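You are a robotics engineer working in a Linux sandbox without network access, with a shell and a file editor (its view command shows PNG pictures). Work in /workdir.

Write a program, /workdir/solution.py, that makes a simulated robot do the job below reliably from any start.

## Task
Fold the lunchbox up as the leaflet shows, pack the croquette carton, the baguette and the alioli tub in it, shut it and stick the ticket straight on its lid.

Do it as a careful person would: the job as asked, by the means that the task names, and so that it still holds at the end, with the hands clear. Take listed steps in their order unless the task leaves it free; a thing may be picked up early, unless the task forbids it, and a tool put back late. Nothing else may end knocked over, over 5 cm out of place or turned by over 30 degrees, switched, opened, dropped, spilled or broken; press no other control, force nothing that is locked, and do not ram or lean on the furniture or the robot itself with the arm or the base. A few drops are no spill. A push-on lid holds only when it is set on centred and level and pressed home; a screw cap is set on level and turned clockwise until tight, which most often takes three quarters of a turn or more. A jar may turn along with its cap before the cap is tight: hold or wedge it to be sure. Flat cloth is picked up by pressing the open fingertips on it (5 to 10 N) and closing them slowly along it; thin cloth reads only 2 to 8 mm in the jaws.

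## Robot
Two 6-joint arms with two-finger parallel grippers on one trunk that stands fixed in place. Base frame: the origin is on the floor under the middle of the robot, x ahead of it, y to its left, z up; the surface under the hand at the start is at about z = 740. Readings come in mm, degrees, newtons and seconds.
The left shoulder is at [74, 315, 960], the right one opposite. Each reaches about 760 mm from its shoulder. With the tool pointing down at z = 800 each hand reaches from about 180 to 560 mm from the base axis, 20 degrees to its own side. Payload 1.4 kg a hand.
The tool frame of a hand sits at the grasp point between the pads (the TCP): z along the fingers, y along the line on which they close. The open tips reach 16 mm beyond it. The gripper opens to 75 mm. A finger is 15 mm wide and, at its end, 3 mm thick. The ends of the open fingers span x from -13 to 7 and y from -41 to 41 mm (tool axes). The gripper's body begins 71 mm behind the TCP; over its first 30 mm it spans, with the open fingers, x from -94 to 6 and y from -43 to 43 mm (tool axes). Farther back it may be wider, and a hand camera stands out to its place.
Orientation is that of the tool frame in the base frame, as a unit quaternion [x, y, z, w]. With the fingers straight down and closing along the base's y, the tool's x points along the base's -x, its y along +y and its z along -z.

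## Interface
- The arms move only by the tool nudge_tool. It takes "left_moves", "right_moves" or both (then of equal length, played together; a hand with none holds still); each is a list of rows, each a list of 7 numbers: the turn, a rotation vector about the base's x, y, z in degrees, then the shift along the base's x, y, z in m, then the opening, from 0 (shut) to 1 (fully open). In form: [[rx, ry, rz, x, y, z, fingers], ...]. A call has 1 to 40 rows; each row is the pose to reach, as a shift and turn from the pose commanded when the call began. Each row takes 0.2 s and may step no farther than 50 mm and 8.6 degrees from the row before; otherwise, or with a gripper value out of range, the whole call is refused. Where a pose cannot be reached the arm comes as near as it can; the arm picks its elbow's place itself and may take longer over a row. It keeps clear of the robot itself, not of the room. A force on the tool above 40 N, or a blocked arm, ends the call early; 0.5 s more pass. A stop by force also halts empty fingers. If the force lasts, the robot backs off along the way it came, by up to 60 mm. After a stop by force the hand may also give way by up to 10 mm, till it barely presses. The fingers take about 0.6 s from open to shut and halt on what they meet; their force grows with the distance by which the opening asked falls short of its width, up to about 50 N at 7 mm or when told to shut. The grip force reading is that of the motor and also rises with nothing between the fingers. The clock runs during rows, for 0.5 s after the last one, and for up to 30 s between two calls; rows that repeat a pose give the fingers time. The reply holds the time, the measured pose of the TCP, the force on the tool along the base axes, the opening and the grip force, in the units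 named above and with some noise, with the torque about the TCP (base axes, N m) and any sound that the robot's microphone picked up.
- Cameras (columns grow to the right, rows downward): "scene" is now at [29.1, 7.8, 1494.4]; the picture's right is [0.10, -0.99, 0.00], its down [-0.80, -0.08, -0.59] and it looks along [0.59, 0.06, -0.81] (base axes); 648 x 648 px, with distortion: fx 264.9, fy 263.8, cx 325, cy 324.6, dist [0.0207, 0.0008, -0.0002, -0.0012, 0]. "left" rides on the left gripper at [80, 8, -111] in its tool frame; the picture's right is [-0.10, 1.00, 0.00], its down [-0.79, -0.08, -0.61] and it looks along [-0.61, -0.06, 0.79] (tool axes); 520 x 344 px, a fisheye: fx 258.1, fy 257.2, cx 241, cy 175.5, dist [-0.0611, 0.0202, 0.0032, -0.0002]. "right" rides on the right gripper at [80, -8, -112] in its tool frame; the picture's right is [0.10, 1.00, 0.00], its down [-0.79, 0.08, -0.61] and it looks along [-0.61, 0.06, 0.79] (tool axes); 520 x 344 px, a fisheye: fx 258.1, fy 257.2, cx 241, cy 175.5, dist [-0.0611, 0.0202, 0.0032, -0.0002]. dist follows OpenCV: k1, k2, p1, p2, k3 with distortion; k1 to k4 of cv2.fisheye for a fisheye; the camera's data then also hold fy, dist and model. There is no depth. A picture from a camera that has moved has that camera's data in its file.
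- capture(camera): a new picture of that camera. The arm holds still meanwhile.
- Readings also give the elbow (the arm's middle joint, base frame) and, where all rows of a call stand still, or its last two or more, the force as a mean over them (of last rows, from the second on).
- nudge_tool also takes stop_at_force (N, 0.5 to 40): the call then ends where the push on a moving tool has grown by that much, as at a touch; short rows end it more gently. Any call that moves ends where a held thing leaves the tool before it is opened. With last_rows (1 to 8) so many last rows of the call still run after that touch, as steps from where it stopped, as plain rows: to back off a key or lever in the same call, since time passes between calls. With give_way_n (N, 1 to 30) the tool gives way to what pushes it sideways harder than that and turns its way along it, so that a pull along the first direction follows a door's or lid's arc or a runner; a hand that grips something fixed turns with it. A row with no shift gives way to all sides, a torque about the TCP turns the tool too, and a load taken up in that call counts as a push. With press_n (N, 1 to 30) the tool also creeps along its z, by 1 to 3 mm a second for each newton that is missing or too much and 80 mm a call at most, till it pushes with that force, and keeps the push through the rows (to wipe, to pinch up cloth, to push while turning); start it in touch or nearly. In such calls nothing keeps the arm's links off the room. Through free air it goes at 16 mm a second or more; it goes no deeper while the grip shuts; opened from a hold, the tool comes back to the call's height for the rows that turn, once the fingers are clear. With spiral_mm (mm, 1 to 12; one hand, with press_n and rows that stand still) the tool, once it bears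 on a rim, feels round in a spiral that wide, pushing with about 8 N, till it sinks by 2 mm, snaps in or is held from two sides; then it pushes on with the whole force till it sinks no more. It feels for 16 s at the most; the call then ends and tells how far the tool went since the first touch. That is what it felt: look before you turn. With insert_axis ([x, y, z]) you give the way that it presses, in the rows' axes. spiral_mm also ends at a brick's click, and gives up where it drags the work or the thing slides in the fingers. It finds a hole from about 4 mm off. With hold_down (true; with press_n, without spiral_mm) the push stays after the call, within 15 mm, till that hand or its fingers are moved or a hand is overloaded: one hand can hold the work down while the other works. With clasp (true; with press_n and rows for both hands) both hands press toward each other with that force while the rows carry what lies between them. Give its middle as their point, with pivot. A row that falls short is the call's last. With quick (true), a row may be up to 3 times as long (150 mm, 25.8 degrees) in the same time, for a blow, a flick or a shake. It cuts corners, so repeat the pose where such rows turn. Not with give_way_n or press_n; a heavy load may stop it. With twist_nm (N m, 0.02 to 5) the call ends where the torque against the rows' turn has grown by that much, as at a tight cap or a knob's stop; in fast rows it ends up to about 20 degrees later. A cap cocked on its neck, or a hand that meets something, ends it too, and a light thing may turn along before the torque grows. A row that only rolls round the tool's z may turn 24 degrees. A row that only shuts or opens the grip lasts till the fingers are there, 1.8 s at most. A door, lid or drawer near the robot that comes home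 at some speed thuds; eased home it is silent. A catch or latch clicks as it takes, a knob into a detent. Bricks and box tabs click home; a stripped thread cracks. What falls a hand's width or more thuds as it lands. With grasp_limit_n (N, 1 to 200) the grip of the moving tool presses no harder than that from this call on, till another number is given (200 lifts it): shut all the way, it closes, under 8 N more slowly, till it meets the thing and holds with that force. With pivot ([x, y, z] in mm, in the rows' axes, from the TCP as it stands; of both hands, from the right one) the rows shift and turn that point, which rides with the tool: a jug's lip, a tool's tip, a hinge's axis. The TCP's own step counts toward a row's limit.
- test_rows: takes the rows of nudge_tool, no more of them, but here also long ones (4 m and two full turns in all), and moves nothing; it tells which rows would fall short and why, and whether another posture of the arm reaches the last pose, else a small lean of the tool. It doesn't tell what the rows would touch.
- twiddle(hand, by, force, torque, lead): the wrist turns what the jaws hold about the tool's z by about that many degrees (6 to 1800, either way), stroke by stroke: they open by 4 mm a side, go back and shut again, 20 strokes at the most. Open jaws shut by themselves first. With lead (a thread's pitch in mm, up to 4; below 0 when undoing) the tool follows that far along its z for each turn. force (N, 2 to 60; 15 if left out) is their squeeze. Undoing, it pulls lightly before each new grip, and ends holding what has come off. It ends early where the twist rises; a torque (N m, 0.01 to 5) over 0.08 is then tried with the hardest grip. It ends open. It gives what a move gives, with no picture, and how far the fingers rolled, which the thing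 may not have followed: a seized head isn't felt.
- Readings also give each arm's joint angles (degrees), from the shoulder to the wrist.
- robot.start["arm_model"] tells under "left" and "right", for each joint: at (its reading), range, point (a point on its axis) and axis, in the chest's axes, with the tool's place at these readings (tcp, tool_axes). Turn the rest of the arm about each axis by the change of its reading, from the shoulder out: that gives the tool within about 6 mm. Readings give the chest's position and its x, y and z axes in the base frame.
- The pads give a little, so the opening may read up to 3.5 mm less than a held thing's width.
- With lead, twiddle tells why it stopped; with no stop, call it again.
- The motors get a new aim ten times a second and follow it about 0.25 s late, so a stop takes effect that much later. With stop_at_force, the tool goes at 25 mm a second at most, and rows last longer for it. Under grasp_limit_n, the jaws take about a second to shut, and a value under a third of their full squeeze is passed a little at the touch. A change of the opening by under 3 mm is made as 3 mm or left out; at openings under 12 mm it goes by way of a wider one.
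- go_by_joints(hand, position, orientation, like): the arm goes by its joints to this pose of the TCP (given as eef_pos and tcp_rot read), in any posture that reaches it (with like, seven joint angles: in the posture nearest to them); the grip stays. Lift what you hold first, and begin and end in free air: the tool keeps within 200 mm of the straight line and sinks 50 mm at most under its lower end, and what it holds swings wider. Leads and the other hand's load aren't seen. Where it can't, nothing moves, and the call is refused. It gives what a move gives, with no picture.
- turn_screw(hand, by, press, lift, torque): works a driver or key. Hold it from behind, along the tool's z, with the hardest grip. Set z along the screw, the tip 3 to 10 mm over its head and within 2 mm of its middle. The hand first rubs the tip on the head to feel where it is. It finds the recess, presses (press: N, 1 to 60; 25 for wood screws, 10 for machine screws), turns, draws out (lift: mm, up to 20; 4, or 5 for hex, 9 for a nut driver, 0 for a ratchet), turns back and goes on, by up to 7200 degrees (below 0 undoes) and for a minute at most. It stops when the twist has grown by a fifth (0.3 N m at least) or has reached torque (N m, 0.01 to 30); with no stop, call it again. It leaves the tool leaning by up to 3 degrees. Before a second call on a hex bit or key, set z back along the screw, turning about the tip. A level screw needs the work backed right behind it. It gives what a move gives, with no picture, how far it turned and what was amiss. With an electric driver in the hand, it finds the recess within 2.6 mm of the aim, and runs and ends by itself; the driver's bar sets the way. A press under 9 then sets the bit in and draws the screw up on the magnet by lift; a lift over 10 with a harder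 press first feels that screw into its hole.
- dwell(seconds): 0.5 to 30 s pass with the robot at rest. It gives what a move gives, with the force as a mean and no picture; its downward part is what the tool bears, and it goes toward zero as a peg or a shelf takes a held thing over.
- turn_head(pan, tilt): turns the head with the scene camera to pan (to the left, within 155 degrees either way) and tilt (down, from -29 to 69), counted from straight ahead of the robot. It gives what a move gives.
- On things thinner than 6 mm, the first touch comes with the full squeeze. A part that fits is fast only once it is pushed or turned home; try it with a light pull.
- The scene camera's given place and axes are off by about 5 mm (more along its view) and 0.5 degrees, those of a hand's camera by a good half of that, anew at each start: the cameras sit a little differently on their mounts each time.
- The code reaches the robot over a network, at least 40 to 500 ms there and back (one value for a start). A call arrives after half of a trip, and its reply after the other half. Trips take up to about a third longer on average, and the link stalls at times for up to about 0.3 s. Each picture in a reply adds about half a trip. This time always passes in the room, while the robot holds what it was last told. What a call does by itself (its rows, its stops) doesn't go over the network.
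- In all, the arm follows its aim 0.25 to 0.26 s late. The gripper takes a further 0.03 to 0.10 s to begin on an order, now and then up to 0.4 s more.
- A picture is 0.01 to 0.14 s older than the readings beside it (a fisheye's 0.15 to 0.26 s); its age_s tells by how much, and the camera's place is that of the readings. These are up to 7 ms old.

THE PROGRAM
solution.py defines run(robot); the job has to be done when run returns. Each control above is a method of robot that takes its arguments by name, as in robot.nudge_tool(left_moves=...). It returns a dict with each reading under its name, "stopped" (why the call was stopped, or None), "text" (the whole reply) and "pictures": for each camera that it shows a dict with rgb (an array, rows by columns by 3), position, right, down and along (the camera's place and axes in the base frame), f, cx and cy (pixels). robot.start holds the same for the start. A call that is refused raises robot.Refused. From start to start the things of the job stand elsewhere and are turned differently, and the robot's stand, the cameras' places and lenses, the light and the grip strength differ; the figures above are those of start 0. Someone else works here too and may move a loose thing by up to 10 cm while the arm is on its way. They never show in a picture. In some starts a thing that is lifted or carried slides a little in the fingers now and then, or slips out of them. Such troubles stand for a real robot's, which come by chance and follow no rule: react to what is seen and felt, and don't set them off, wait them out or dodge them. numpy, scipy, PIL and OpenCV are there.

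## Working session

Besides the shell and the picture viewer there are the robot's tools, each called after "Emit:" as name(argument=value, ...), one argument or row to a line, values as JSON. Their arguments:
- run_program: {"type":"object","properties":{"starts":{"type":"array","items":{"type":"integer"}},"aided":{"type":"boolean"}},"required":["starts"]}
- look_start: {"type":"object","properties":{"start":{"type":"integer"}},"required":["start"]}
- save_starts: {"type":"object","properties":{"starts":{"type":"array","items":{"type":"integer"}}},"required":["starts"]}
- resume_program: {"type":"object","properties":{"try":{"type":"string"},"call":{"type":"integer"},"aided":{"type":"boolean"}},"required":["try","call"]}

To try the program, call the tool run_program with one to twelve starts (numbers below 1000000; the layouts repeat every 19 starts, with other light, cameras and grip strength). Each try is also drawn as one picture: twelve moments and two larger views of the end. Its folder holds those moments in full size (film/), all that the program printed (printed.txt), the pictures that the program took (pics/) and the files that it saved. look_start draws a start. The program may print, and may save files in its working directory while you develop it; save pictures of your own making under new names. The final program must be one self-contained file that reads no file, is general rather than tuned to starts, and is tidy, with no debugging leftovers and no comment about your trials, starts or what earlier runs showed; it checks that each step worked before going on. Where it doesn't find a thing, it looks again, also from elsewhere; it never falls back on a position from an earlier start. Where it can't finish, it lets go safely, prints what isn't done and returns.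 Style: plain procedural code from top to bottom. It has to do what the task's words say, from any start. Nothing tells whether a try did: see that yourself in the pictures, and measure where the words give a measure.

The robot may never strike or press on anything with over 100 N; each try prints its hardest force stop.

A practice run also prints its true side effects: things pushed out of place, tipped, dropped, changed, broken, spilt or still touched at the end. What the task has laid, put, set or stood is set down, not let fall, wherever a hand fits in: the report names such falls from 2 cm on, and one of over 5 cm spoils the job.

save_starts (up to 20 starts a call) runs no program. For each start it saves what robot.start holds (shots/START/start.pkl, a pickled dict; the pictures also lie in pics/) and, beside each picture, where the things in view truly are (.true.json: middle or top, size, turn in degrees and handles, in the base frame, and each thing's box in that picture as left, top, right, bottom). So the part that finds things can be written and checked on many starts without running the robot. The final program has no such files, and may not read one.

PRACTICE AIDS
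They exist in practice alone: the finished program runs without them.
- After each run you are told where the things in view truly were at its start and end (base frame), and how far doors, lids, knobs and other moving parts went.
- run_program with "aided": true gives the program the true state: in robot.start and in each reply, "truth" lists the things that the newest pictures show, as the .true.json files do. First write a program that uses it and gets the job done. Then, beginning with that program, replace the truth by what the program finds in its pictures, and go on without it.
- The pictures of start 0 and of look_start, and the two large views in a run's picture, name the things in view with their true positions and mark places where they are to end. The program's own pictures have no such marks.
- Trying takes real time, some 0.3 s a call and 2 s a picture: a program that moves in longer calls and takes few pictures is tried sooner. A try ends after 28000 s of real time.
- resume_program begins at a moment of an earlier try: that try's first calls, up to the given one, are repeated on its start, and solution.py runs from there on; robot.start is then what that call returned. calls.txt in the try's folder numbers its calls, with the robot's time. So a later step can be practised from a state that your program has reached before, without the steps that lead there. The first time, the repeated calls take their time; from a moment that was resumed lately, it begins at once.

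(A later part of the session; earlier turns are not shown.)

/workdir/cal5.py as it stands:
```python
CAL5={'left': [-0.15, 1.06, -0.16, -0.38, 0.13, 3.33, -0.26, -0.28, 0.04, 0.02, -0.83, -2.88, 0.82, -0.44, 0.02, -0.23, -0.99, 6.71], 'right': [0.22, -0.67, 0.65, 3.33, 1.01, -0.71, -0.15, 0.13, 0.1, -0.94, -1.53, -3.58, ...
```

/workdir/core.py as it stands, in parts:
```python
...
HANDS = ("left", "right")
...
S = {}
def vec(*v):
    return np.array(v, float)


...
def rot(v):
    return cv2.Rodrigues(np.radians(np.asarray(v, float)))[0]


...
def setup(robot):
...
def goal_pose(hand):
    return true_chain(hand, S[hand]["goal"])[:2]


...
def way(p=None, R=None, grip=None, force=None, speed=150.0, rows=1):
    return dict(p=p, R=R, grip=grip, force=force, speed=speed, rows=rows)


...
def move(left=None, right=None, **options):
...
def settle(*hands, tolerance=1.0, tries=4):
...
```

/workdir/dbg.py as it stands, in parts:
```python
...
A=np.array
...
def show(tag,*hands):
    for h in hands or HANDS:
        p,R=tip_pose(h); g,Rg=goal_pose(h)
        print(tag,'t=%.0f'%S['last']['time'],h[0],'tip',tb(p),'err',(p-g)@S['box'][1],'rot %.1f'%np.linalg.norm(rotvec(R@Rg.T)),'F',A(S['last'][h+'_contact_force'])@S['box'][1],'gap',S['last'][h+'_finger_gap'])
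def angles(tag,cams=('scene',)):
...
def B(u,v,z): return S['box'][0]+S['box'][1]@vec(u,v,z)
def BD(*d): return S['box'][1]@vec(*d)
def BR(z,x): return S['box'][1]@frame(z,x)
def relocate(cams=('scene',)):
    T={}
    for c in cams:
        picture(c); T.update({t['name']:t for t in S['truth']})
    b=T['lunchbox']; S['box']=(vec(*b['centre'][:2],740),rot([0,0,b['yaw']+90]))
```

View /workdir/tmp/a.png

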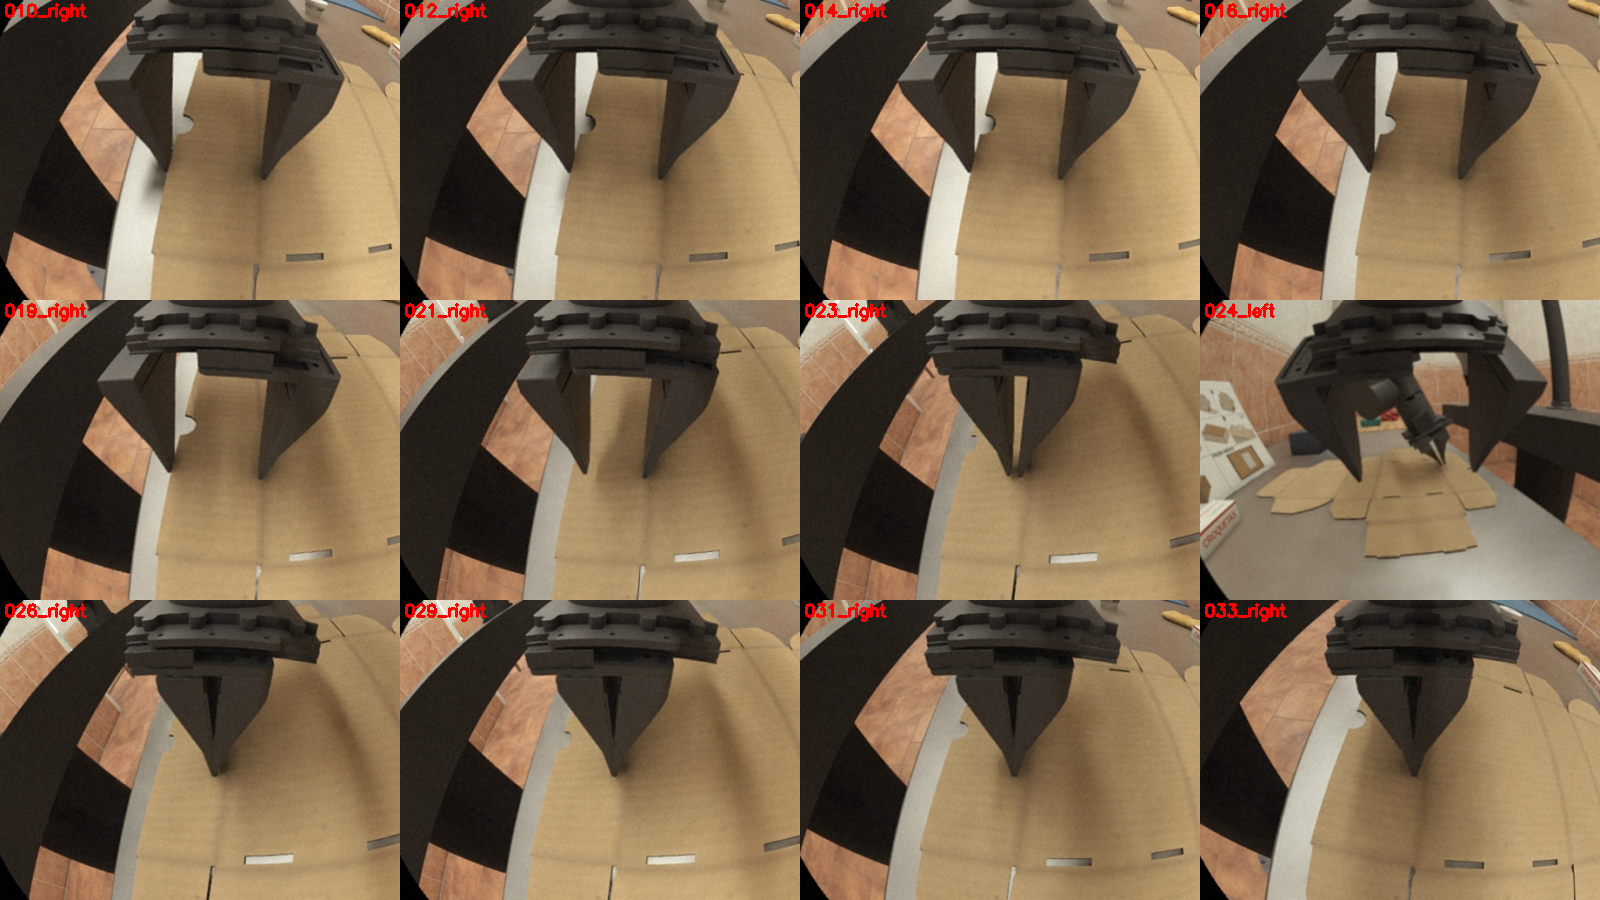

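```bash
cd /workdir; cat > e1.py <<'E'
import pickle
def run(robot):
    setup(robot)
    for h in HANDS: S[h]['cal']=A(CAL5[h])
    S['left']['cal'][17]-=2; S['right']['cal'][17]+=0
    S['box']=(vec(352,15,740),rot([0,0,-3.7]))
    def pose(tilt,gap,ui,v=-35,z=3):
        t=np.radians(tilt)   # tilt>0: outer (front) finger higher
        R=BR([-np.sin(t),0,-np.cos(t)],[0,-1,0])
        return B(ui,v,z)+gap/2*BD(-np.cos(t),0,np.sin(t)),R,gap/75
    move(left=[way(B(0,260,100),BR([0,-1,-1.2],[0,0,-1]),1)])
    for lim,top in ((10,30),(10,45)):
        p,R,g=pose(-3.5,75,-52)
        move(right=[way(p+[0,0,80],R,g),way(p+[0,0,12],speed=80)]); settle('right')
        move(right=[way(p,speed=15),way(force=[0,0,-10],rows=4)]); show('down','right')
        move(right=[way(grip=0,force=[0,0,-10],rows=3)],grasp_limit_n=lim); show('close','right'); print(S['last']['right_grasp_force'])
        gap=S['last']['right_finger_gap']+3
        move(right=[way(*pose(t,gap,-61)[:2],force=[0,0,-10]) for t in np.arange(2,top+1,5.3)]); show('t','right'); a=angles('',('right',))
        move(right=[way(grip=1,force=[0,0,-10],rows=3)]); a=angles('open',('right',))
        move(right=[way(goal_pose('right')[0]+BD(30,0,60))]); a=angles('up',('right','left'))
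        if a['front']>5: break
        relocate()
    pickle.dump(S['log'],open('log.pkl','wb'))
E
cat core.py dbg.py cal5.py e1.py > solution.py
```

```text
(no output)
```

Emit:
run_program(
  starts=[5],
  aided=true,
)

```text
start 5: the program ran to its end; ended at 35 s after 31 calls; force stops 0; side effects: none; picture: runs/012_start5/film.png
truly, at the start (base frame, mm): lunchbox middle [352.0, 15.0, 741.0], turned -94.0 degrees; croquette carton middle [649.0, 225.0, 756.0], turned -86.0 degrees; lunchbox inside top [356.0, 14.0, 743.0], turned -94.0 degrees; baguette middle [661.0, 354.0, 755.0], turned 151.0 degrees; alioli tub middle [465.0, 390.0, 762.0], turned 42.0 degrees; ticket middle [598.0, -298.0, 815.0], turned -98.0 degrees; lunchbox left inner wall middle [365.0, 218.0, 741.0], turned to 0.0 degrees (shut 90.0, open 0.0); lunchbox right front ear middle [252.0, -107.0, 741.0], turned to -0.0 degrees (shut 90.0, open 0.0); lunchbox left wall top middle [363.0, 184.0, 741.0], turned to 0.0 degrees (shut 90.0, open 0.0); lunchbox left outer wall middle [361.0, 149.0, 741.0], turned to 0.0 degrees (shut 90.0, open 0.0); lunchbox front wall middle [260.0, 21.0, 741.0], turned to 0.0 degrees (shut 90.0, open 0.0); lunchbox right outer wall middle [343.0, -120.0, 741.0], turned to 0.0 degrees (shut 90.0, open 0.0); lunchbox right wall top middle [341.0, -155.0, 741.0], turned to 0.0 degrees (shut 90.0, open 0.0); lunchbox left back ear middle [452.0, 136.0, 741.0], turned to 0.0 degrees (shut 90.0, open 0.0); lunchbox left front ear middle [269.0, 148.0, 741.0], turned to -0.0 degrees (shut 90.0, open 0.0); lunchbox right inner wall middle [339.0, -189.0, 741.0], turned to 0.0 degrees (shut 90.0, open 0.0)
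truly, at the end (base frame, mm): lunchbox middle [372.0, 22.0, 742.0], turned -94.0 degrees; croquette carton middle [649.0, 225.0, 756.0], turned -86.0 degrees; lunchbox inside top [376.0, 22.0, 743.0], turned -94.0 degrees; baguette middle [661.0, 354.0, 755.0], turned 151.0 degrees; alioli tub middle [465.0, 390.0, 762.0], turned 42.0 degrees; ticket middle [598.0, -298.0, 815.0], turned -98.0 degrees; lunchbox front wall middle [279.0, 29.0, 742.0], turned to 0.1 degrees (shut 90.0, open 0.0); lunchbox back wall middle [465.0, 15.0, 742.0], turned to -0.0 degrees (shut 90.0, open 0.0); lunchbox left inner wall middle [386.0, 226.0, 742.0], turned to 0.0 degrees (shut 90.0, open 0.0); lunchbox left outer wall middle [381.0, 157.0, 742.0], turned to -0.0 degrees (shut 90.0, open 0.0); lunchbox left wall top middle [384.0, 191.0, 742.0], turned to 0.0 degrees (shut 90.0, open 0.0); lunchbox left front ear middle [289.0, 156.0, 742.0], turned to 0.0 degrees (shut 90.0, open 0.0); lunchbox right outer wall middle [362.0, -113.0, 742.0], turned to -0.0 degrees (shut 90.0, open 0.0); lunchbox left back ear middle [472.0, 142.0, 742.0], turned to 0.0 degrees (shut 90.0, open 0.0); lunchbox right front ear middle [271.0, -99.0, 742.0], turned to 0.0 degrees (shut 90.0, open 0.0); lunchbox right back ear middle [454.0, -112.0, 742.0], turned to 0.0 degrees (shut 90.0, open 0.0)
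truly, parts that move: lunchbox left inner wall turns from 90 (shut) to 0 (open) degrees: 0 at the start, 0 to 0 on the way, 0 at the end; lunchbox right front ear turns from 90 (shut) to 0 (open) degrees: -0 at the start, -0 to -0 on the way, 0 at the end; lunchbox left wall top turns from 90 (shut) to 0 (open) degrees: 0 at the start, 0 to 0 on the way, 0 at the end; lunchbox left outer wall turns from 90 (shut) to 0 (open) degrees: 0 at the start, 0 to 0.1 on the way, -0 at the end; lunchbox front wall turns from 90 (shut) to 0 (open) degrees: 0 at the start, 0 to 0.1 on the way, 0.1 at the end; lunchbox right outer wall turns from 90 (shut) to 0 (open) degrees: 0 at the start, 0 to 0 on the way, -0 at the end; lunchbox right wall top turns from 90 (shut) to 0 (open) degrees: 0 at the start, 0 to 0 on the way, -0 at the end; lunchbox left back ear turns from 90 (shut) to 0 (open) degrees: 0 at the start, 0 to 0 on the way, 0 at the end
down t=14 r tip [-92.2 -38.2   0.4] err [-2.8 -3.2 -0.3] rot 1.0 F [ 1.6 -0.1 13.6] gap 74.7
close t=15 r tip [-96.  -38.4  -0.2] err [-6.6 -3.3 -0.9] rot 1.7 F [-0.5 -0.1 14.5] gap 61.5
4.9
t t=17 r tip [-83.3 -35.2  12.5] err [ 6.  -0.2 -5.9] rot 1.9 F [-3.6 -2.3  9. ] gap 42.6
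  ##  box=([355.0, 16.0, 742.0], -94.0, 0)
  ## open box=([355.0, 16.0, 742.0], -94.0, 0)
  ## up box=([357.0, 16.0, 742.0], -94.0, 0)
down t=28 r tip [-92.7 -37.4   0.6] err [-3.3 -2.4 -0.1] rot 0.9 F [ 1.6  0.4 12.4] gap 74.7
close t=29 r tip [-96.  -37.9  -0.3] err [-6.6 -2.9 -1. ] rot 1.7 F [-2.5  1.1 17.4] gap 63.6
10.5
t t=32 r tip [-75.3 -32.3  13.6] err [  9.5   2.7 -12.7] rot 2.8 F [-3.9 -3.   7.3] gap 29.7
  ##  box=([356.0, 18.0, 742.0], -94.0, 0)
  ## open box=([357.0, 18.0, 742.0], -94.0, 0)
MISS right 8 [280. -14. 786.] [ 43.  67.  55.  86.  57. -52.]
MISS right 40 [290. -14. 806.] [ 42.  68.  48.  86.  58. -53.]
MISS right 93 [300. -15. 826.] [ 41.  71.  35.  86.  58. -54.]
  ## up box=([372.0, 22.0, 742.0], -94.0, 0)
```

```bash
cd /workdir && ls -la && cat core.py
```

```text
total 80
drwxr-xr-x  7 agent agent  4096 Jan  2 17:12 .
drwxr-xr-x 22 root  root   4096 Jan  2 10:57 ..
-rw-r--r--  1 agent agent  1703 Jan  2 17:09 boxm.py
-rw-r--r--  1 agent agent   261 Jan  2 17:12 cal5.py
-rw-r--r--  1 agent agent  8278 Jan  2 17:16 core.py
-rw-r--r--  1 agent agent  1507 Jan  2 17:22 dbg.py
-rw-r--r--  1 agent agent  1313 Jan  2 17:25 e1.py
-rw-r--r--  1 agent agent  4748 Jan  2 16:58 lib0.py
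drwxr-xr-x  2 agent agent  4096 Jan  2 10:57 pics
drwxr-xr-x 13 agent agent  4096 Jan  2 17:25 runs
drwxr-xr-x 21 agent agent  4096 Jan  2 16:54 shots
-rw-r--r--  1 agent agent 11359 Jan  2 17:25 solution.py
drwxr-xr-x  3 agent agent  4096 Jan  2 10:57 start0
drwxr-xr-x  2 agent agent  4096 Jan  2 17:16 tmp
import numpy as np
import cv2
from scipy.spatial.transform import Rotation
from scipy.optimize import least_squares
from scipy.ndimage import map_coordinates

HANDS = ("left", "right")
JOINTS = [0, 1, 3, 4, 5, 6]
STIFFNESS = np.array([80.0, 80.0, 80.0, 10.0, 10.0, 10.0])
DEAD_BAND = np.array([0.35, 1.3, 0.95, 0.55, 0.65, 0.6])
TIP = np.array([1.0, 0.0, 16.0])
DOWN = np.diag([-1.0, 1.0, -1.0])
S = {}


def vec(*v):
    return np.array(v, float)


def unit(v):
    v = np.asarray(v, float)
    return v / np.linalg.norm(v)


def rot(v):
    return cv2.Rodrigues(np.radians(np.asarray(v, float)))[0]


def rotvec(R):
    return np.degrees(Rotation.from_matrix(R).as_rotvec())


def cross(a, b):
    return np.stack([a[..., 1] * b[..., 2] - a[..., 2] * b[..., 1], a[..., 2] * b[..., 0] - a[..., 0] * b[..., 2],
                     a[..., 0] * b[..., 1] - a[..., 1] * b[..., 0]], -1)


def frame(z, x):
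    z = unit(z)
    x = unit(np.asarray(x, float) - z * np.dot(x, z))
    return np.c_[x, np.cross(z, x), z]


def setup(robot):
    start = robot.start
    S.update(robot=robot, last=start)
    chest = np.array(start["chest position"])
    for hand in HANDS:
        m = start["arm_model"][hand]
        axes = np.array(m["axis"])[JOINTS]
        S[hand] = dict(at=np.array(m["at"])[JOINTS], limits=np.array(m["range"])[JOINTS],
                       points=np.array(m["point"])[JOINTS] + [0, 0, round(chest[2])],
                       axes=axes / np.linalg.norm(axes, axis=1)[:, None],
                       tcp=np.array(m["tcp"]) + [0, 0, round(chest[2])],
                       tool=Rotation.from_matrix(np.array(m["tool_axes"]).T).as_matrix(),
                       cal=np.zeros(18), grip=min(1.0, start[hand + "_finger_gap"] / 75))
        read_joints(hand)
        S[hand].update(aim=S[hand]["q"].copy(), goal=S[hand]["q"].copy(), force=np.zeros(3))


def chain(hand, q):
    arm = S[hand]
    R, t, points, axes = np.eye(3), np.zeros(3), np.empty((6, 3)), np.empty((6, 3))
    for i in range(6):
        points[i], axes[i] = R @ arm["points"][i] + t, R @ arm["axes"][i]
        R = R @ rot(arm["axes"][i] * (q[i] - arm["at"][i]))
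        t = points[i] - R @ arm["points"][i]
    return R @ arm["tcp"] + t, R @ arm["tool"], points, axes


def true_chain(hand, q, cal=None):
    cal = S[hand]["cal"] if cal is None else cal
    p, R, points, axes = chain(hand, q + cal[:6])
    B = rot(cal[12:15])
    t = points[0] + cal[15:18] - B @ points[0]
    return B @ (p + R @ TIP) + t, B @ R, points @ B.T + t, axes @ B.T


def solve(hand, p, R, q, model=true_chain):
    limits = S[hand]["limits"]
    q = q.copy()
    for _ in range(50):
        now, Rnow, points, axes = model(hand, q)
        e = np.r_[p - now, 150 * cv2.Rodrigues(R @ Rnow.T)[0].ravel()]
        if e @ e < 4e-4:
            break
        Jm = np.r_[cross(axes, now - points).T, 150 * axes.T]
        dq = np.degrees(np.linalg.solve(Jm.T @ Jm + 30 * np.eye(6), Jm.T @ e))
        q = np.clip(q + dq * min(1, 15 / np.abs(dq).max()), limits[:, 0] + 2, limits[:, 1] - 2)
    return q, np.linalg.norm(e)


def read_joints(hand):
    r = S["last"]
    q = np.array(r[hand + "_joint angles"])[JOINTS]
    p = np.array(r[hand + "_eef_pos"])
    _, R, _, _ = chain(hand, q)
    S[hand]["q"] = solve(hand, p, R, q, chain)[0]


def tip_pose(hand):
    return true_chain(hand, S[hand]["q"])[:2]


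def goal_pose(hand):
    return true_chain(hand, S[hand]["goal"])[:2]


def take(reply):
    S["last"] = reply
    for hand in HANDS:
        read_joints(hand)
    for line in reply["text"].split("\n"):
        if not line.startswith(("time", "left_", "right_", "chest", "head", "left joints", "right joints", "stops so")):
            print("   >>", reply["time"], line)
    return reply


def send(aims, **options):
    """aims: for each hand a list of (joint aim, opening), one for each row."""
    count = max(len(a) for a in aims.values())
    aims = {h: a + a[-1:] * (count - len(a)) for h, a in aims.items()}
    poses = {h: [chain(h, S[h]["aim"])[:2]] for h in aims}
    rows = []
    for i in range(count):
        before = {h: rows[-1][h][0] if rows else S[h]["aim"] for h in aims}
        need = 1
        for h in aims:
            (p0, R0), (p1, R1) = poses[h][-1], chain(h, aims[h][i][0])[:2]
            need = max(need, np.linalg.norm(p1 - p0) / 46, np.linalg.norm(rotvec(R1 @ R0.T)) / 8.2)
            poses[h].append((p1, R1))
        need = int(np.ceil(need))
        for k in range(1, need + 1):
            rows.append({h: (before[h] + (aims[h][i][0] - before[h]) * k / need, aims[h][i][1]) for h in aims})
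    for first in range(0, len(rows), 40):
        part, moves = rows[first:first + 40], {}
        for h in aims:
            p0, R0 = chain(h, S[h]["aim"])[:2]
            moves[h + "_moves"] = []
            for row in part:
                p, R = chain(h, row[h][0])[:2]
                moves[h + "_moves"].append([*map(float, rotvec(R @ R0.T)), *map(float, (p - p0) / 1000), float(row[h][1])])
        reply = take(S["robot"].nudge_tool(**moves, **options))
        for h in aims:
            S[h]["aim"], S[h]["grip"] = part[-1][h]
        S.setdefault("log", []).append(({h: [r[h][0] for r in part] for h in aims}, {h: S[h]["q"] for h in HANDS}, reply["time"]))
        if reply["stopped"] or "out of reach" in reply["text"]:
            for h in aims:
                S[h].update(aim=S[h]["q"].copy(), goal=S[h]["q"].copy())
            return False
    return True


def way(p=None, R=None, grip=None, force=None, speed=150.0, rows=1):
    return dict(p=p, R=R, grip=grip, force=force, speed=speed, rows=rows)


def trace(hand, ways):
    arm = S[hand]
    q, grip, force = arm["goal"], arm["grip"], arm["force"]
    p, R = goal_pose(hand)
    out = []
    for w in ways:
        p1 = p if w["p"] is None else np.asarray(w["p"], float)
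        R1 = R if w["R"] is None else w["R"]
        grip1 = grip if w["grip"] is None else w["grip"]
        force1 = np.zeros(3) if w["force"] is None else np.asarray(w["force"], float)
        turn = rotvec(R1 @ R.T)
        n = int(np.ceil(max(w["rows"], np.linalg.norm(p1 - p) / (0.2 * w["speed"]), np.linalg.norm(turn) / min(6.5, 2 + 0.04 * w["speed"]))))
        for k in np.arange(1, n + 1) / n:
            q, miss = solve(hand, p + (p1 - p) * k, rot(turn * k) @ R, q)
            if miss > 3:
                print("MISS", hand, round(miss), (p + (p1 - p) * k).round(), q.round())
            out.append((q, grip1, force + (force1 - force) * k))
        p, R, grip, force = p1, R1, grip1, force1
    return out


def push_offset(hand, q, force):
    p, _, points, axes = true_chain(hand, q)
    return np.degrees(cross(axes, p - points) @ force / 1000 / STIFFNESS)


def compensate(hand, steps):
    arm = S[hand]
    at, aims = arm["q"].copy(), []
    for q, grip, force in steps:
        push = push_offset(hand, q, force)
        side = np.clip((q - at) / 0.06, -1, 1)
        side = np.where(np.abs(push) > 0.5 * DEAD_BAND, np.where(np.abs(q - at) > 0.15, side, np.sign(push)), side)
        aims.append((np.clip(q + push + side * DEAD_BAND, arm["limits"][:, 0] + 0.5, arm["limits"][:, 1] - 0.5), grip))
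        at = q
    return aims


def move(left=None, right=None, **options):
    steps = {h: trace(h, w) for h, w in zip(HANDS, (left, right)) if w}
    ok = send({h: compensate(h, s) for h, s in steps.items()}, **options)
    if ok:
        for h, s in steps.items():
            S[h]["goal"], _, S[h]["force"] = s[-1]
    return ok


def settle(*hands, tolerance=1.0, tries=4):
    for _ in range(tries):
        aims = {}
        for h in hands:
            arm = S[h]
            if np.linalg.norm(tip_pose(h)[0] - goal_pose(h)[0]) > tolerance:
                e = arm["goal"] - arm["q"]
                lead = arm["aim"] - arm["q"]
                loaded = np.sign(lead) == np.sign(e)
                aim = np.where(loaded & (np.abs(lead) > 0.6 * DEAD_BAND), arm["aim"] + e, arm["goal"] + 0.8 * np.sign(e) * DEAD_BAND)
                aims[h] = [(np.where(np.abs(e) > 0.07, aim, arm["q"] + 0.5 * lead), arm["grip"])]
        if not aims:
            return
        send(aims)


def picture(camera):
    reply = S["robot"].capture(camera=camera)
    S["truth"] = reply.get("truth")
    return reply["pictures"][camera]
```

```bash
cd /workdir && cat dbg.py cal5.py e1.py boxm.py && cat tmp/fit0.py && cat tmp/sheet.py
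```

```text
np.set_printoptions(precision=1, suppress=True, linewidth=200)
A=np.array
SHORT={'right front ear':'fearR','left front ear':'fearL','right back ear':'bearR','left back ear':'bearL','front wall':'front','back wall':'back','right outer wall':'outerR','left outer wall':'outerL','right wall top':'topR','left wall top':'topL','right inner wall':'innerR','left inner wall':'innerL','lid':'lid','tuck flap':'tuck','right lid wing':'wingR','left lid wing':'wingL'}
def tb(p): return (p-S['box'][0])@S['box'][1]
def show(tag,*hands):
    for h in hands or HANDS:
        p,R=tip_pose(h); g,Rg=goal_pose(h)
        print(tag,'t=%.0f'%S['last']['time'],h[0],'tip',tb(p),'err',(p-g)@S['box'][1],'rot %.1f'%np.linalg.norm(rotvec(R@Rg.T)),'F',A(S['last'][h+'_contact_force'])@S['box'][1],'gap',S['last'][h+'_finger_gap'])
def angles(tag,cams=('scene',)):
    a={}
    for c in cams:
        picture(c)
        for t in S['truth'] or []:
            if 'now' in t: a[SHORT[t['name'][9:]]]=round(t['now'])
            if t['name']=='lunchbox': a['box']=(t['centre'],t['yaw'],t['tilt'])
    print('  ##',tag,' '.join(f'{k}={v}' for k,v in sorted(a.items()) if v!=0))
    return a
def B(u,v,z): return S['box'][0]+S['box'][1]@vec(u,v,z)
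def BD(*d): return S['box'][1]@vec(*d)
def BR(z,x): return S['box'][1]@frame(z,x)
def relocate(cams=('scene',)):
    T={}
    for c in cams:
        picture(c); T.update({t['name']:t for t in S['truth']})
    b=T['lunchbox']; S['box']=(vec(*b['centre'][:2],740),rot([0,0,b['yaw']+90]))
CAL5={'left': [-0.15, 1.06, -0.16, -0.38, 0.13, 3.33, -0.26, -0.28, 0.04, 0.02, -0.83, -2.88, 0.82, -0.44, 0.02, -0.23, -0.99, 6.71], 'right': [0.22, -0.67, 0.65, 3.33, 1.01, -0.71, -0.15, 0.13, 0.1, -0.94, -1.53, -3.58, -1.44, -0.01, 0.02, 15.82, 4.6, -0.01]}
import pickle
def run(robot):
    setup(robot)
    for h in HANDS: S[h]['cal']=A(CAL5[h])
    S['left']['cal'][17]-=2; S['right']['cal'][17]+=0
    S['box']=(vec(352,15,740),rot([0,0,-3.7]))
    def pose(tilt,gap,ui,v=-35,z=3):
        t=np.radians(tilt)   # tilt>0: outer (front) finger higher
        R=BR([-np.sin(t),0,-np.cos(t)],[0,-1,0])
        return B(ui,v,z)+gap/2*BD(-np.cos(t),0,np.sin(t)),R,gap/75
    move(left=[way(B(0,260,100),BR([0,-1,-1.2],[0,0,-1]),1)])
    for lim,top in ((10,30),(10,45)):
        p,R,g=pose(-3.5,75,-52)
        move(right=[way(p+[0,0,80],R,g),way(p+[0,0,12],speed=80)]); settle('right')
        move(right=[way(p,speed=15),way(force=[0,0,-10],rows=4)]); show('down','right')
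        move(right=[way(grip=0,force=[0,0,-10],rows=3)],grasp_limit_n=lim); show('close','right'); print(S['last']['right_grasp_force'])
        gap=S['last']['right_finger_gap']+3
        move(right=[way(*pose(t,gap,-61)[:2],force=[0,0,-10]) for t in np.arange(2,top+1,5.3)]); show('t','right'); a=angles('',('right',))
        move(right=[way(grip=1,force=[0,0,-10],rows=3)]); a=angles('open',('right',))
        move(right=[way(goal_pose('right')[0]+BD(30,0,60))]); a=angles('up',('right','left'))
        if a['front']>5: break
        relocate()
    pickle.dump(S['log'],open('log.pkl','wb'))
TABLE=740.0; CARD=3.0
def _mirror(pts): return [(u,-v) for u,v in pts[::-1]]
def _sym(half): return half+_mirror(half)
PANELS={}
def _add(name,parent,point,axis,poly): PANELS[name]=dict(parent=parent,point=A([*point,0.]),axis=A([*axis,0.]),poly=A([(u,v,0.) for u,v in poly]))
_add('base',None,(0,0),(1,0),_sym([(-61.5,103.2),(61.5,103.2)]))
_add('front','base',(-61.5,0),(0,1),_sym([(-113.5,0.01),(-116.5,7.5),(-124.5,11),(-124.5,99.8),(-61.5,99.8)]))
_add('back','base',(61.5,0),(0,-1),_sym([(61.5,99.8),(124.5,99.8)]))
_add('lid','back',(124.5,0),(0,-1),_sym([(124.5,91.7),(244.5,91.7)]))
_add('tuck','lid',(244.5,0),(0,-1),_sym([(244.5,86),(281,86),(291,83.3),(298.3,76),(301,66)]))
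for _s,_n in ((1,'L'),(-1,'R')):
    _m=(lambda p:p) if _s>0 else _mirror
    _add('fear'+_n,'front',(0,_s*99.8),(_s,0),_m([(-123.5,99.8),(-121.5,134),(-108,156.5),(-69,156.5),(-65,152.5),(-65,99.8)]))
    _add('bear'+_n,'back',(0,_s*99.8),(_s,0),_m([(65,99.8),(65,152.5),(69,156.5),(108,156.5),(121.5,134),(123.5,99.8)]))
    _add('outer'+_n,'base',(0,_s*103.2),(_s,0),_m([(-63,103.2),(-63,166.3),(63,166.3),(63,103.2)]))
    _add('top'+_n,'outer'+_n,(0,_s*166.3),(_s,0),_m([(-60,166.3),(-60,173.1),(60,173.1),(60,166.3)]))
    _add('inner'+_n,'top'+_n,(0,_s*173.1),(_s,0),_m([(-59,173.1),(-56.5,234.3),(56.5,234.3),(59,173.1)]))
    _add('wing'+_n,'lid',(0,_s*91.7),(_s,0),_m([(127,91.7),(131,105),(141,119),(157,132),(179,144.7),(220,144.7),(238,91.7)]))
def panel_frames(ang):
    F={}
    for n,P in PANELS.items():
        if P['parent'] is None: F[n]=(np.eye(3),np.zeros(3)); continue
        R0,t0=F[P['parent']]; R=rv(P['axis']*ang.get(n,0.))
        F[n]=(R0@R,t0+R0@(P['point']-R@P['point']))
    return F
exec(open('lib0.py').read()); exec(open('boxm.py').read())
import pickle
from scipy.ndimage import map_coordinates
def flat_outline(step=6):
    sc=4; m=np.zeros((520*sc,520*sc),np.uint8)
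    for P in PANELS.values(): cv2.fillPoly(m,[((P['poly'][:,:2]+[180,260])*sc*16).astype(np.int32)],1,8,4)
    m=cv2.morphologyEx(m,cv2.MORPH_CLOSE,np.ones((21,21)))
    pts=[];nrm=[]
    for P in PANELS.values():
        for a,b in zip(P['poly'],np.roll(P['poly'],-1,0)):
            L=np.linalg.norm(b-a)
            if L<8: continue
            t=(b-a)/L; n=A([t[1],-t[0],0])
            k=max(1,int(L/step))
            for s in (np.arange(k)+.5)/k:
                p=a+(b-a)*s
                ins=lambda d:m[int((p[1]+d*n[1]+260)*sc),int((p[0]+d*n[0]+180)*sc)]
                if ins(2) and not ins(-2) and not ins(-6): pts.append(p);nrm.append(-n)
                elif ins(-2) and not ins(2) and not ins(6): pts.append(p);nrm.append(n)
    return A(pts),A(nrm)
OP,ON=flat_outline()
def feats(c):
    im=cv2.GaussianBlur(c['rgb'].astype(np.float32),(0,0),0.7)+3
    ch=np.log(im[...,1]/im[...,2])
    dark=im.max(2)<85
    dark=cv2.dilate(dark.astype(np.uint8),np.ones((5,5)))
    return ch,dark
def match(c,F,Rc,pc,P,N,rng):
    ch,dark=F
    uv=proj_c(c,(P-pc)@Rc); T=np.cross(N,[0,0,1]); t=proj_c(c,(P+T-pc)@Rc)-uv; t/=np.linalg.norm(t,axis=1)[:,None]
    n=np.c_[t[:,1],-t[:,0]]; n*=np.sign(((proj_c(c,(P+N-pc)@Rc)-uv)*n).sum(1))[:,None]
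    s=np.arange(-rng-3,rng+3.1,0.5); X=uv[:,None]+s[None,:,None]*n[:,None]
    v=map_coordinates(ch,[X[...,1],X[...,0]],order=1,cval=0); d=map_coordinates(dark,[X[...,1],X[...,0]],order=0,cval=1)
    g=(v[:,:-4]-v[:,4:])*(1-np.maximum(d[:,:-4],d[:,4:]))*(v[:,:-4]<0.55); sm=s[2:-2]
    k=np.argmax(g*np.exp(-0.5*(sm/(rng*1.2))**2),1); i=np.arange(len(k)); k=np.clip(k,2,len(sm)-3)
    w=np.clip(A([g[i,k+j] for j in range(-2,3)])-0.6*g[i,k],0,9)+1e-9
    off=sm[k]+0.5*(w*np.arange(-2,3)[:,None]).sum(0)/w.sum(0)
    ok=(g[i,k]>0.07)&(d[:,len(s)//2]==0)
    return ok,uv+n*off[:,None],n
def fit_cam(c,P,N,R0,p0,ranges=(35,25,15,8,4,3,3)):
    F=feats(c); x=np.zeros(6)
    for rng in ranges:
        ok,U,n=match(c,F,rv(x[:3])@R0,p0+x[3:],P,N,rng)
        f=lambda x:np.r_[((proj_c(c,(P[ok]-p0-x[3:])@(rv(x[:3])@R0))-U[ok])*n[ok]).sum(1),x[:3]/10,x[3:]/(30 if rng<10 else 2)]
        r=least_squares(f,x,loss='cauchy',f_scale=max(0.5,rng/6)); x=r.x
    return x,ok,r.fun[:-6]
if __name__=='__main__':
    log,pics,start=pickle.load(open('runs/005_start5/cal.pkl','rb'))
    # box pose from all truth points
    T={t['name']:t for t in start['truth']}
    c=A([352,15,743.]); Rb=rv([0,0,-3.7])
    P=OP@Rb.T+c; N=ON@Rb.T; out=[]; res=[[] for _ in OP]
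    for h,p,l in pics:
        R0=cam_R(p); p0=A(p['position'])
        x,ok,r=fit_cam(p,P,N,R0,p0)
        Rc=rv(x[:3])@R0; pc=p0+x[3:]
        print(h,'rot',x[:3],'in cam',x[:3]@R0,'pos',x[3:],ok.sum(),'med %.2f'%np.median(abs(r)))
        out.append((h,p,l,Rc,pc))
    pickle.dump((out,start),open('tmp/calfit.pkl','wb'))
    # mean rectified picture
    sc=3
    U,V=np.meshgrid(np.arange(315,-140,-1/sc),np.arange(250,-10,-1/sc),indexing='ij')
    S=0;W=0
    for h,p,l,Rc,pc in out[1:]:
      for sg in (1,-1):
        X=np.c_[U.ravel(),sg*V.ravel(),0*U.ravel()]@Rb.T+c
        uv=proj_c(p,(X-pc)@Rc).astype(np.float32); mx,my=uv[:,0].reshape(U.shape),uv[:,1].reshape(U.shape)
        im=cv2.remap(p['rgb'],mx,my,cv2.INTER_CUBIC).astype(float); ok=cv2.remap(cv2.erode(1-feats(p)[1],np.ones((9,9))),mx,my,cv2.INTER_NEAREST)
        d=np.linalg.norm(X-pc,axis=1).reshape(U.shape); w=ok*((pc[2]-743)/d)**2*(200/d)**5
        S=S+im*w[...,None]; W=W+w
    m=(S/(W[...,None]+1e-9)); m=np.clip((m-90)*1.9,0,255).astype(np.uint8)[...,::-1].copy()
    for P in PANELS.values():
        for q in P['poly']: cv2.circle(m,(int(round((250-q[1])*sc)),int(round((315-q[0])*sc))),2,(255,0,0),-1)
    for u in range(-130,311,10):
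        cv2.line(m,(0,(315-u)*sc),(8,(315-u)*sc),(0,0,255)); 
        if u%20==0: cv2.putText(m,str(u),(10,(315-u)*sc+4),0,0.4,(0,0,255))
    for v in range(0,251,10):
        cv2.line(m,((250-v)*sc,0),((250-v)*sc,8),(0,0,255)); 
        if v%20==0: cv2.putText(m,str(v),((250-v)*sc-10,20),0,0.4,(0,0,255))
    cv2.imwrite('tmp/a.png',m)
import sys,glob,cv2,numpy as np,os
# usage: sheet.py run [cams] [first] [last] [cols]
run=sorted(glob.glob('runs/%03d_*'%int(sys.argv[1])))[0]
cams=sys.argv[2] if len(sys.argv)>2 else 'srl'
fs=[f for f in sorted(glob.glob(run+'/pics/*.png'),key=lambda f:int(os.path.basename(f).split('_')[0])) if os.path.basename(f).split('_')[1][0] in cams and not os.path.basename(f).startswith('000')]
a=int(sys.argv[3]) if len(sys.argv)>3 else 0; b=int(sys.argv[4]) if len(sys.argv)>4 else 999
cols=int(sys.argv[5]) if len(sys.argv)>5 else 4
print(len(fs),'pics'); fs=fs[a:b]
import json
ims=[]
for f in fs:
    im=cv2.imread(f)
    if 'scene' in f:
        c=json.load(open(f[:-3]+'json')); X=(np.array([380,0,780])-c['position'])@np.c_[c['right'],c['down'],c['along']]
        x,y=int(c['cx']+c['f']*X[0]/X[2]),int(c['cy']+c['f']*X[1]/X[2])
        im=im[y-80:y+70,x-100:x+100]; im=cv2.resize(im,(400,300),interpolation=cv2.INTER_CUBIC)
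    else: im=cv2.resize(im[::-1,::-1][:,30:490],(400,300),interpolation=cv2.INTER_AREA)
    cv2.putText(im,os.path.basename(f)[:-4],(4,16),0,0.55,(0,0,255),2); ims.append(im)
while len(ims)%cols: ims.append(ims[0]*0)
cv2.imwrite('tmp/a.png',np.vstack([np.hstack(ims[i:i+cols]) for i in range(0,len(ims),cols)]))
```

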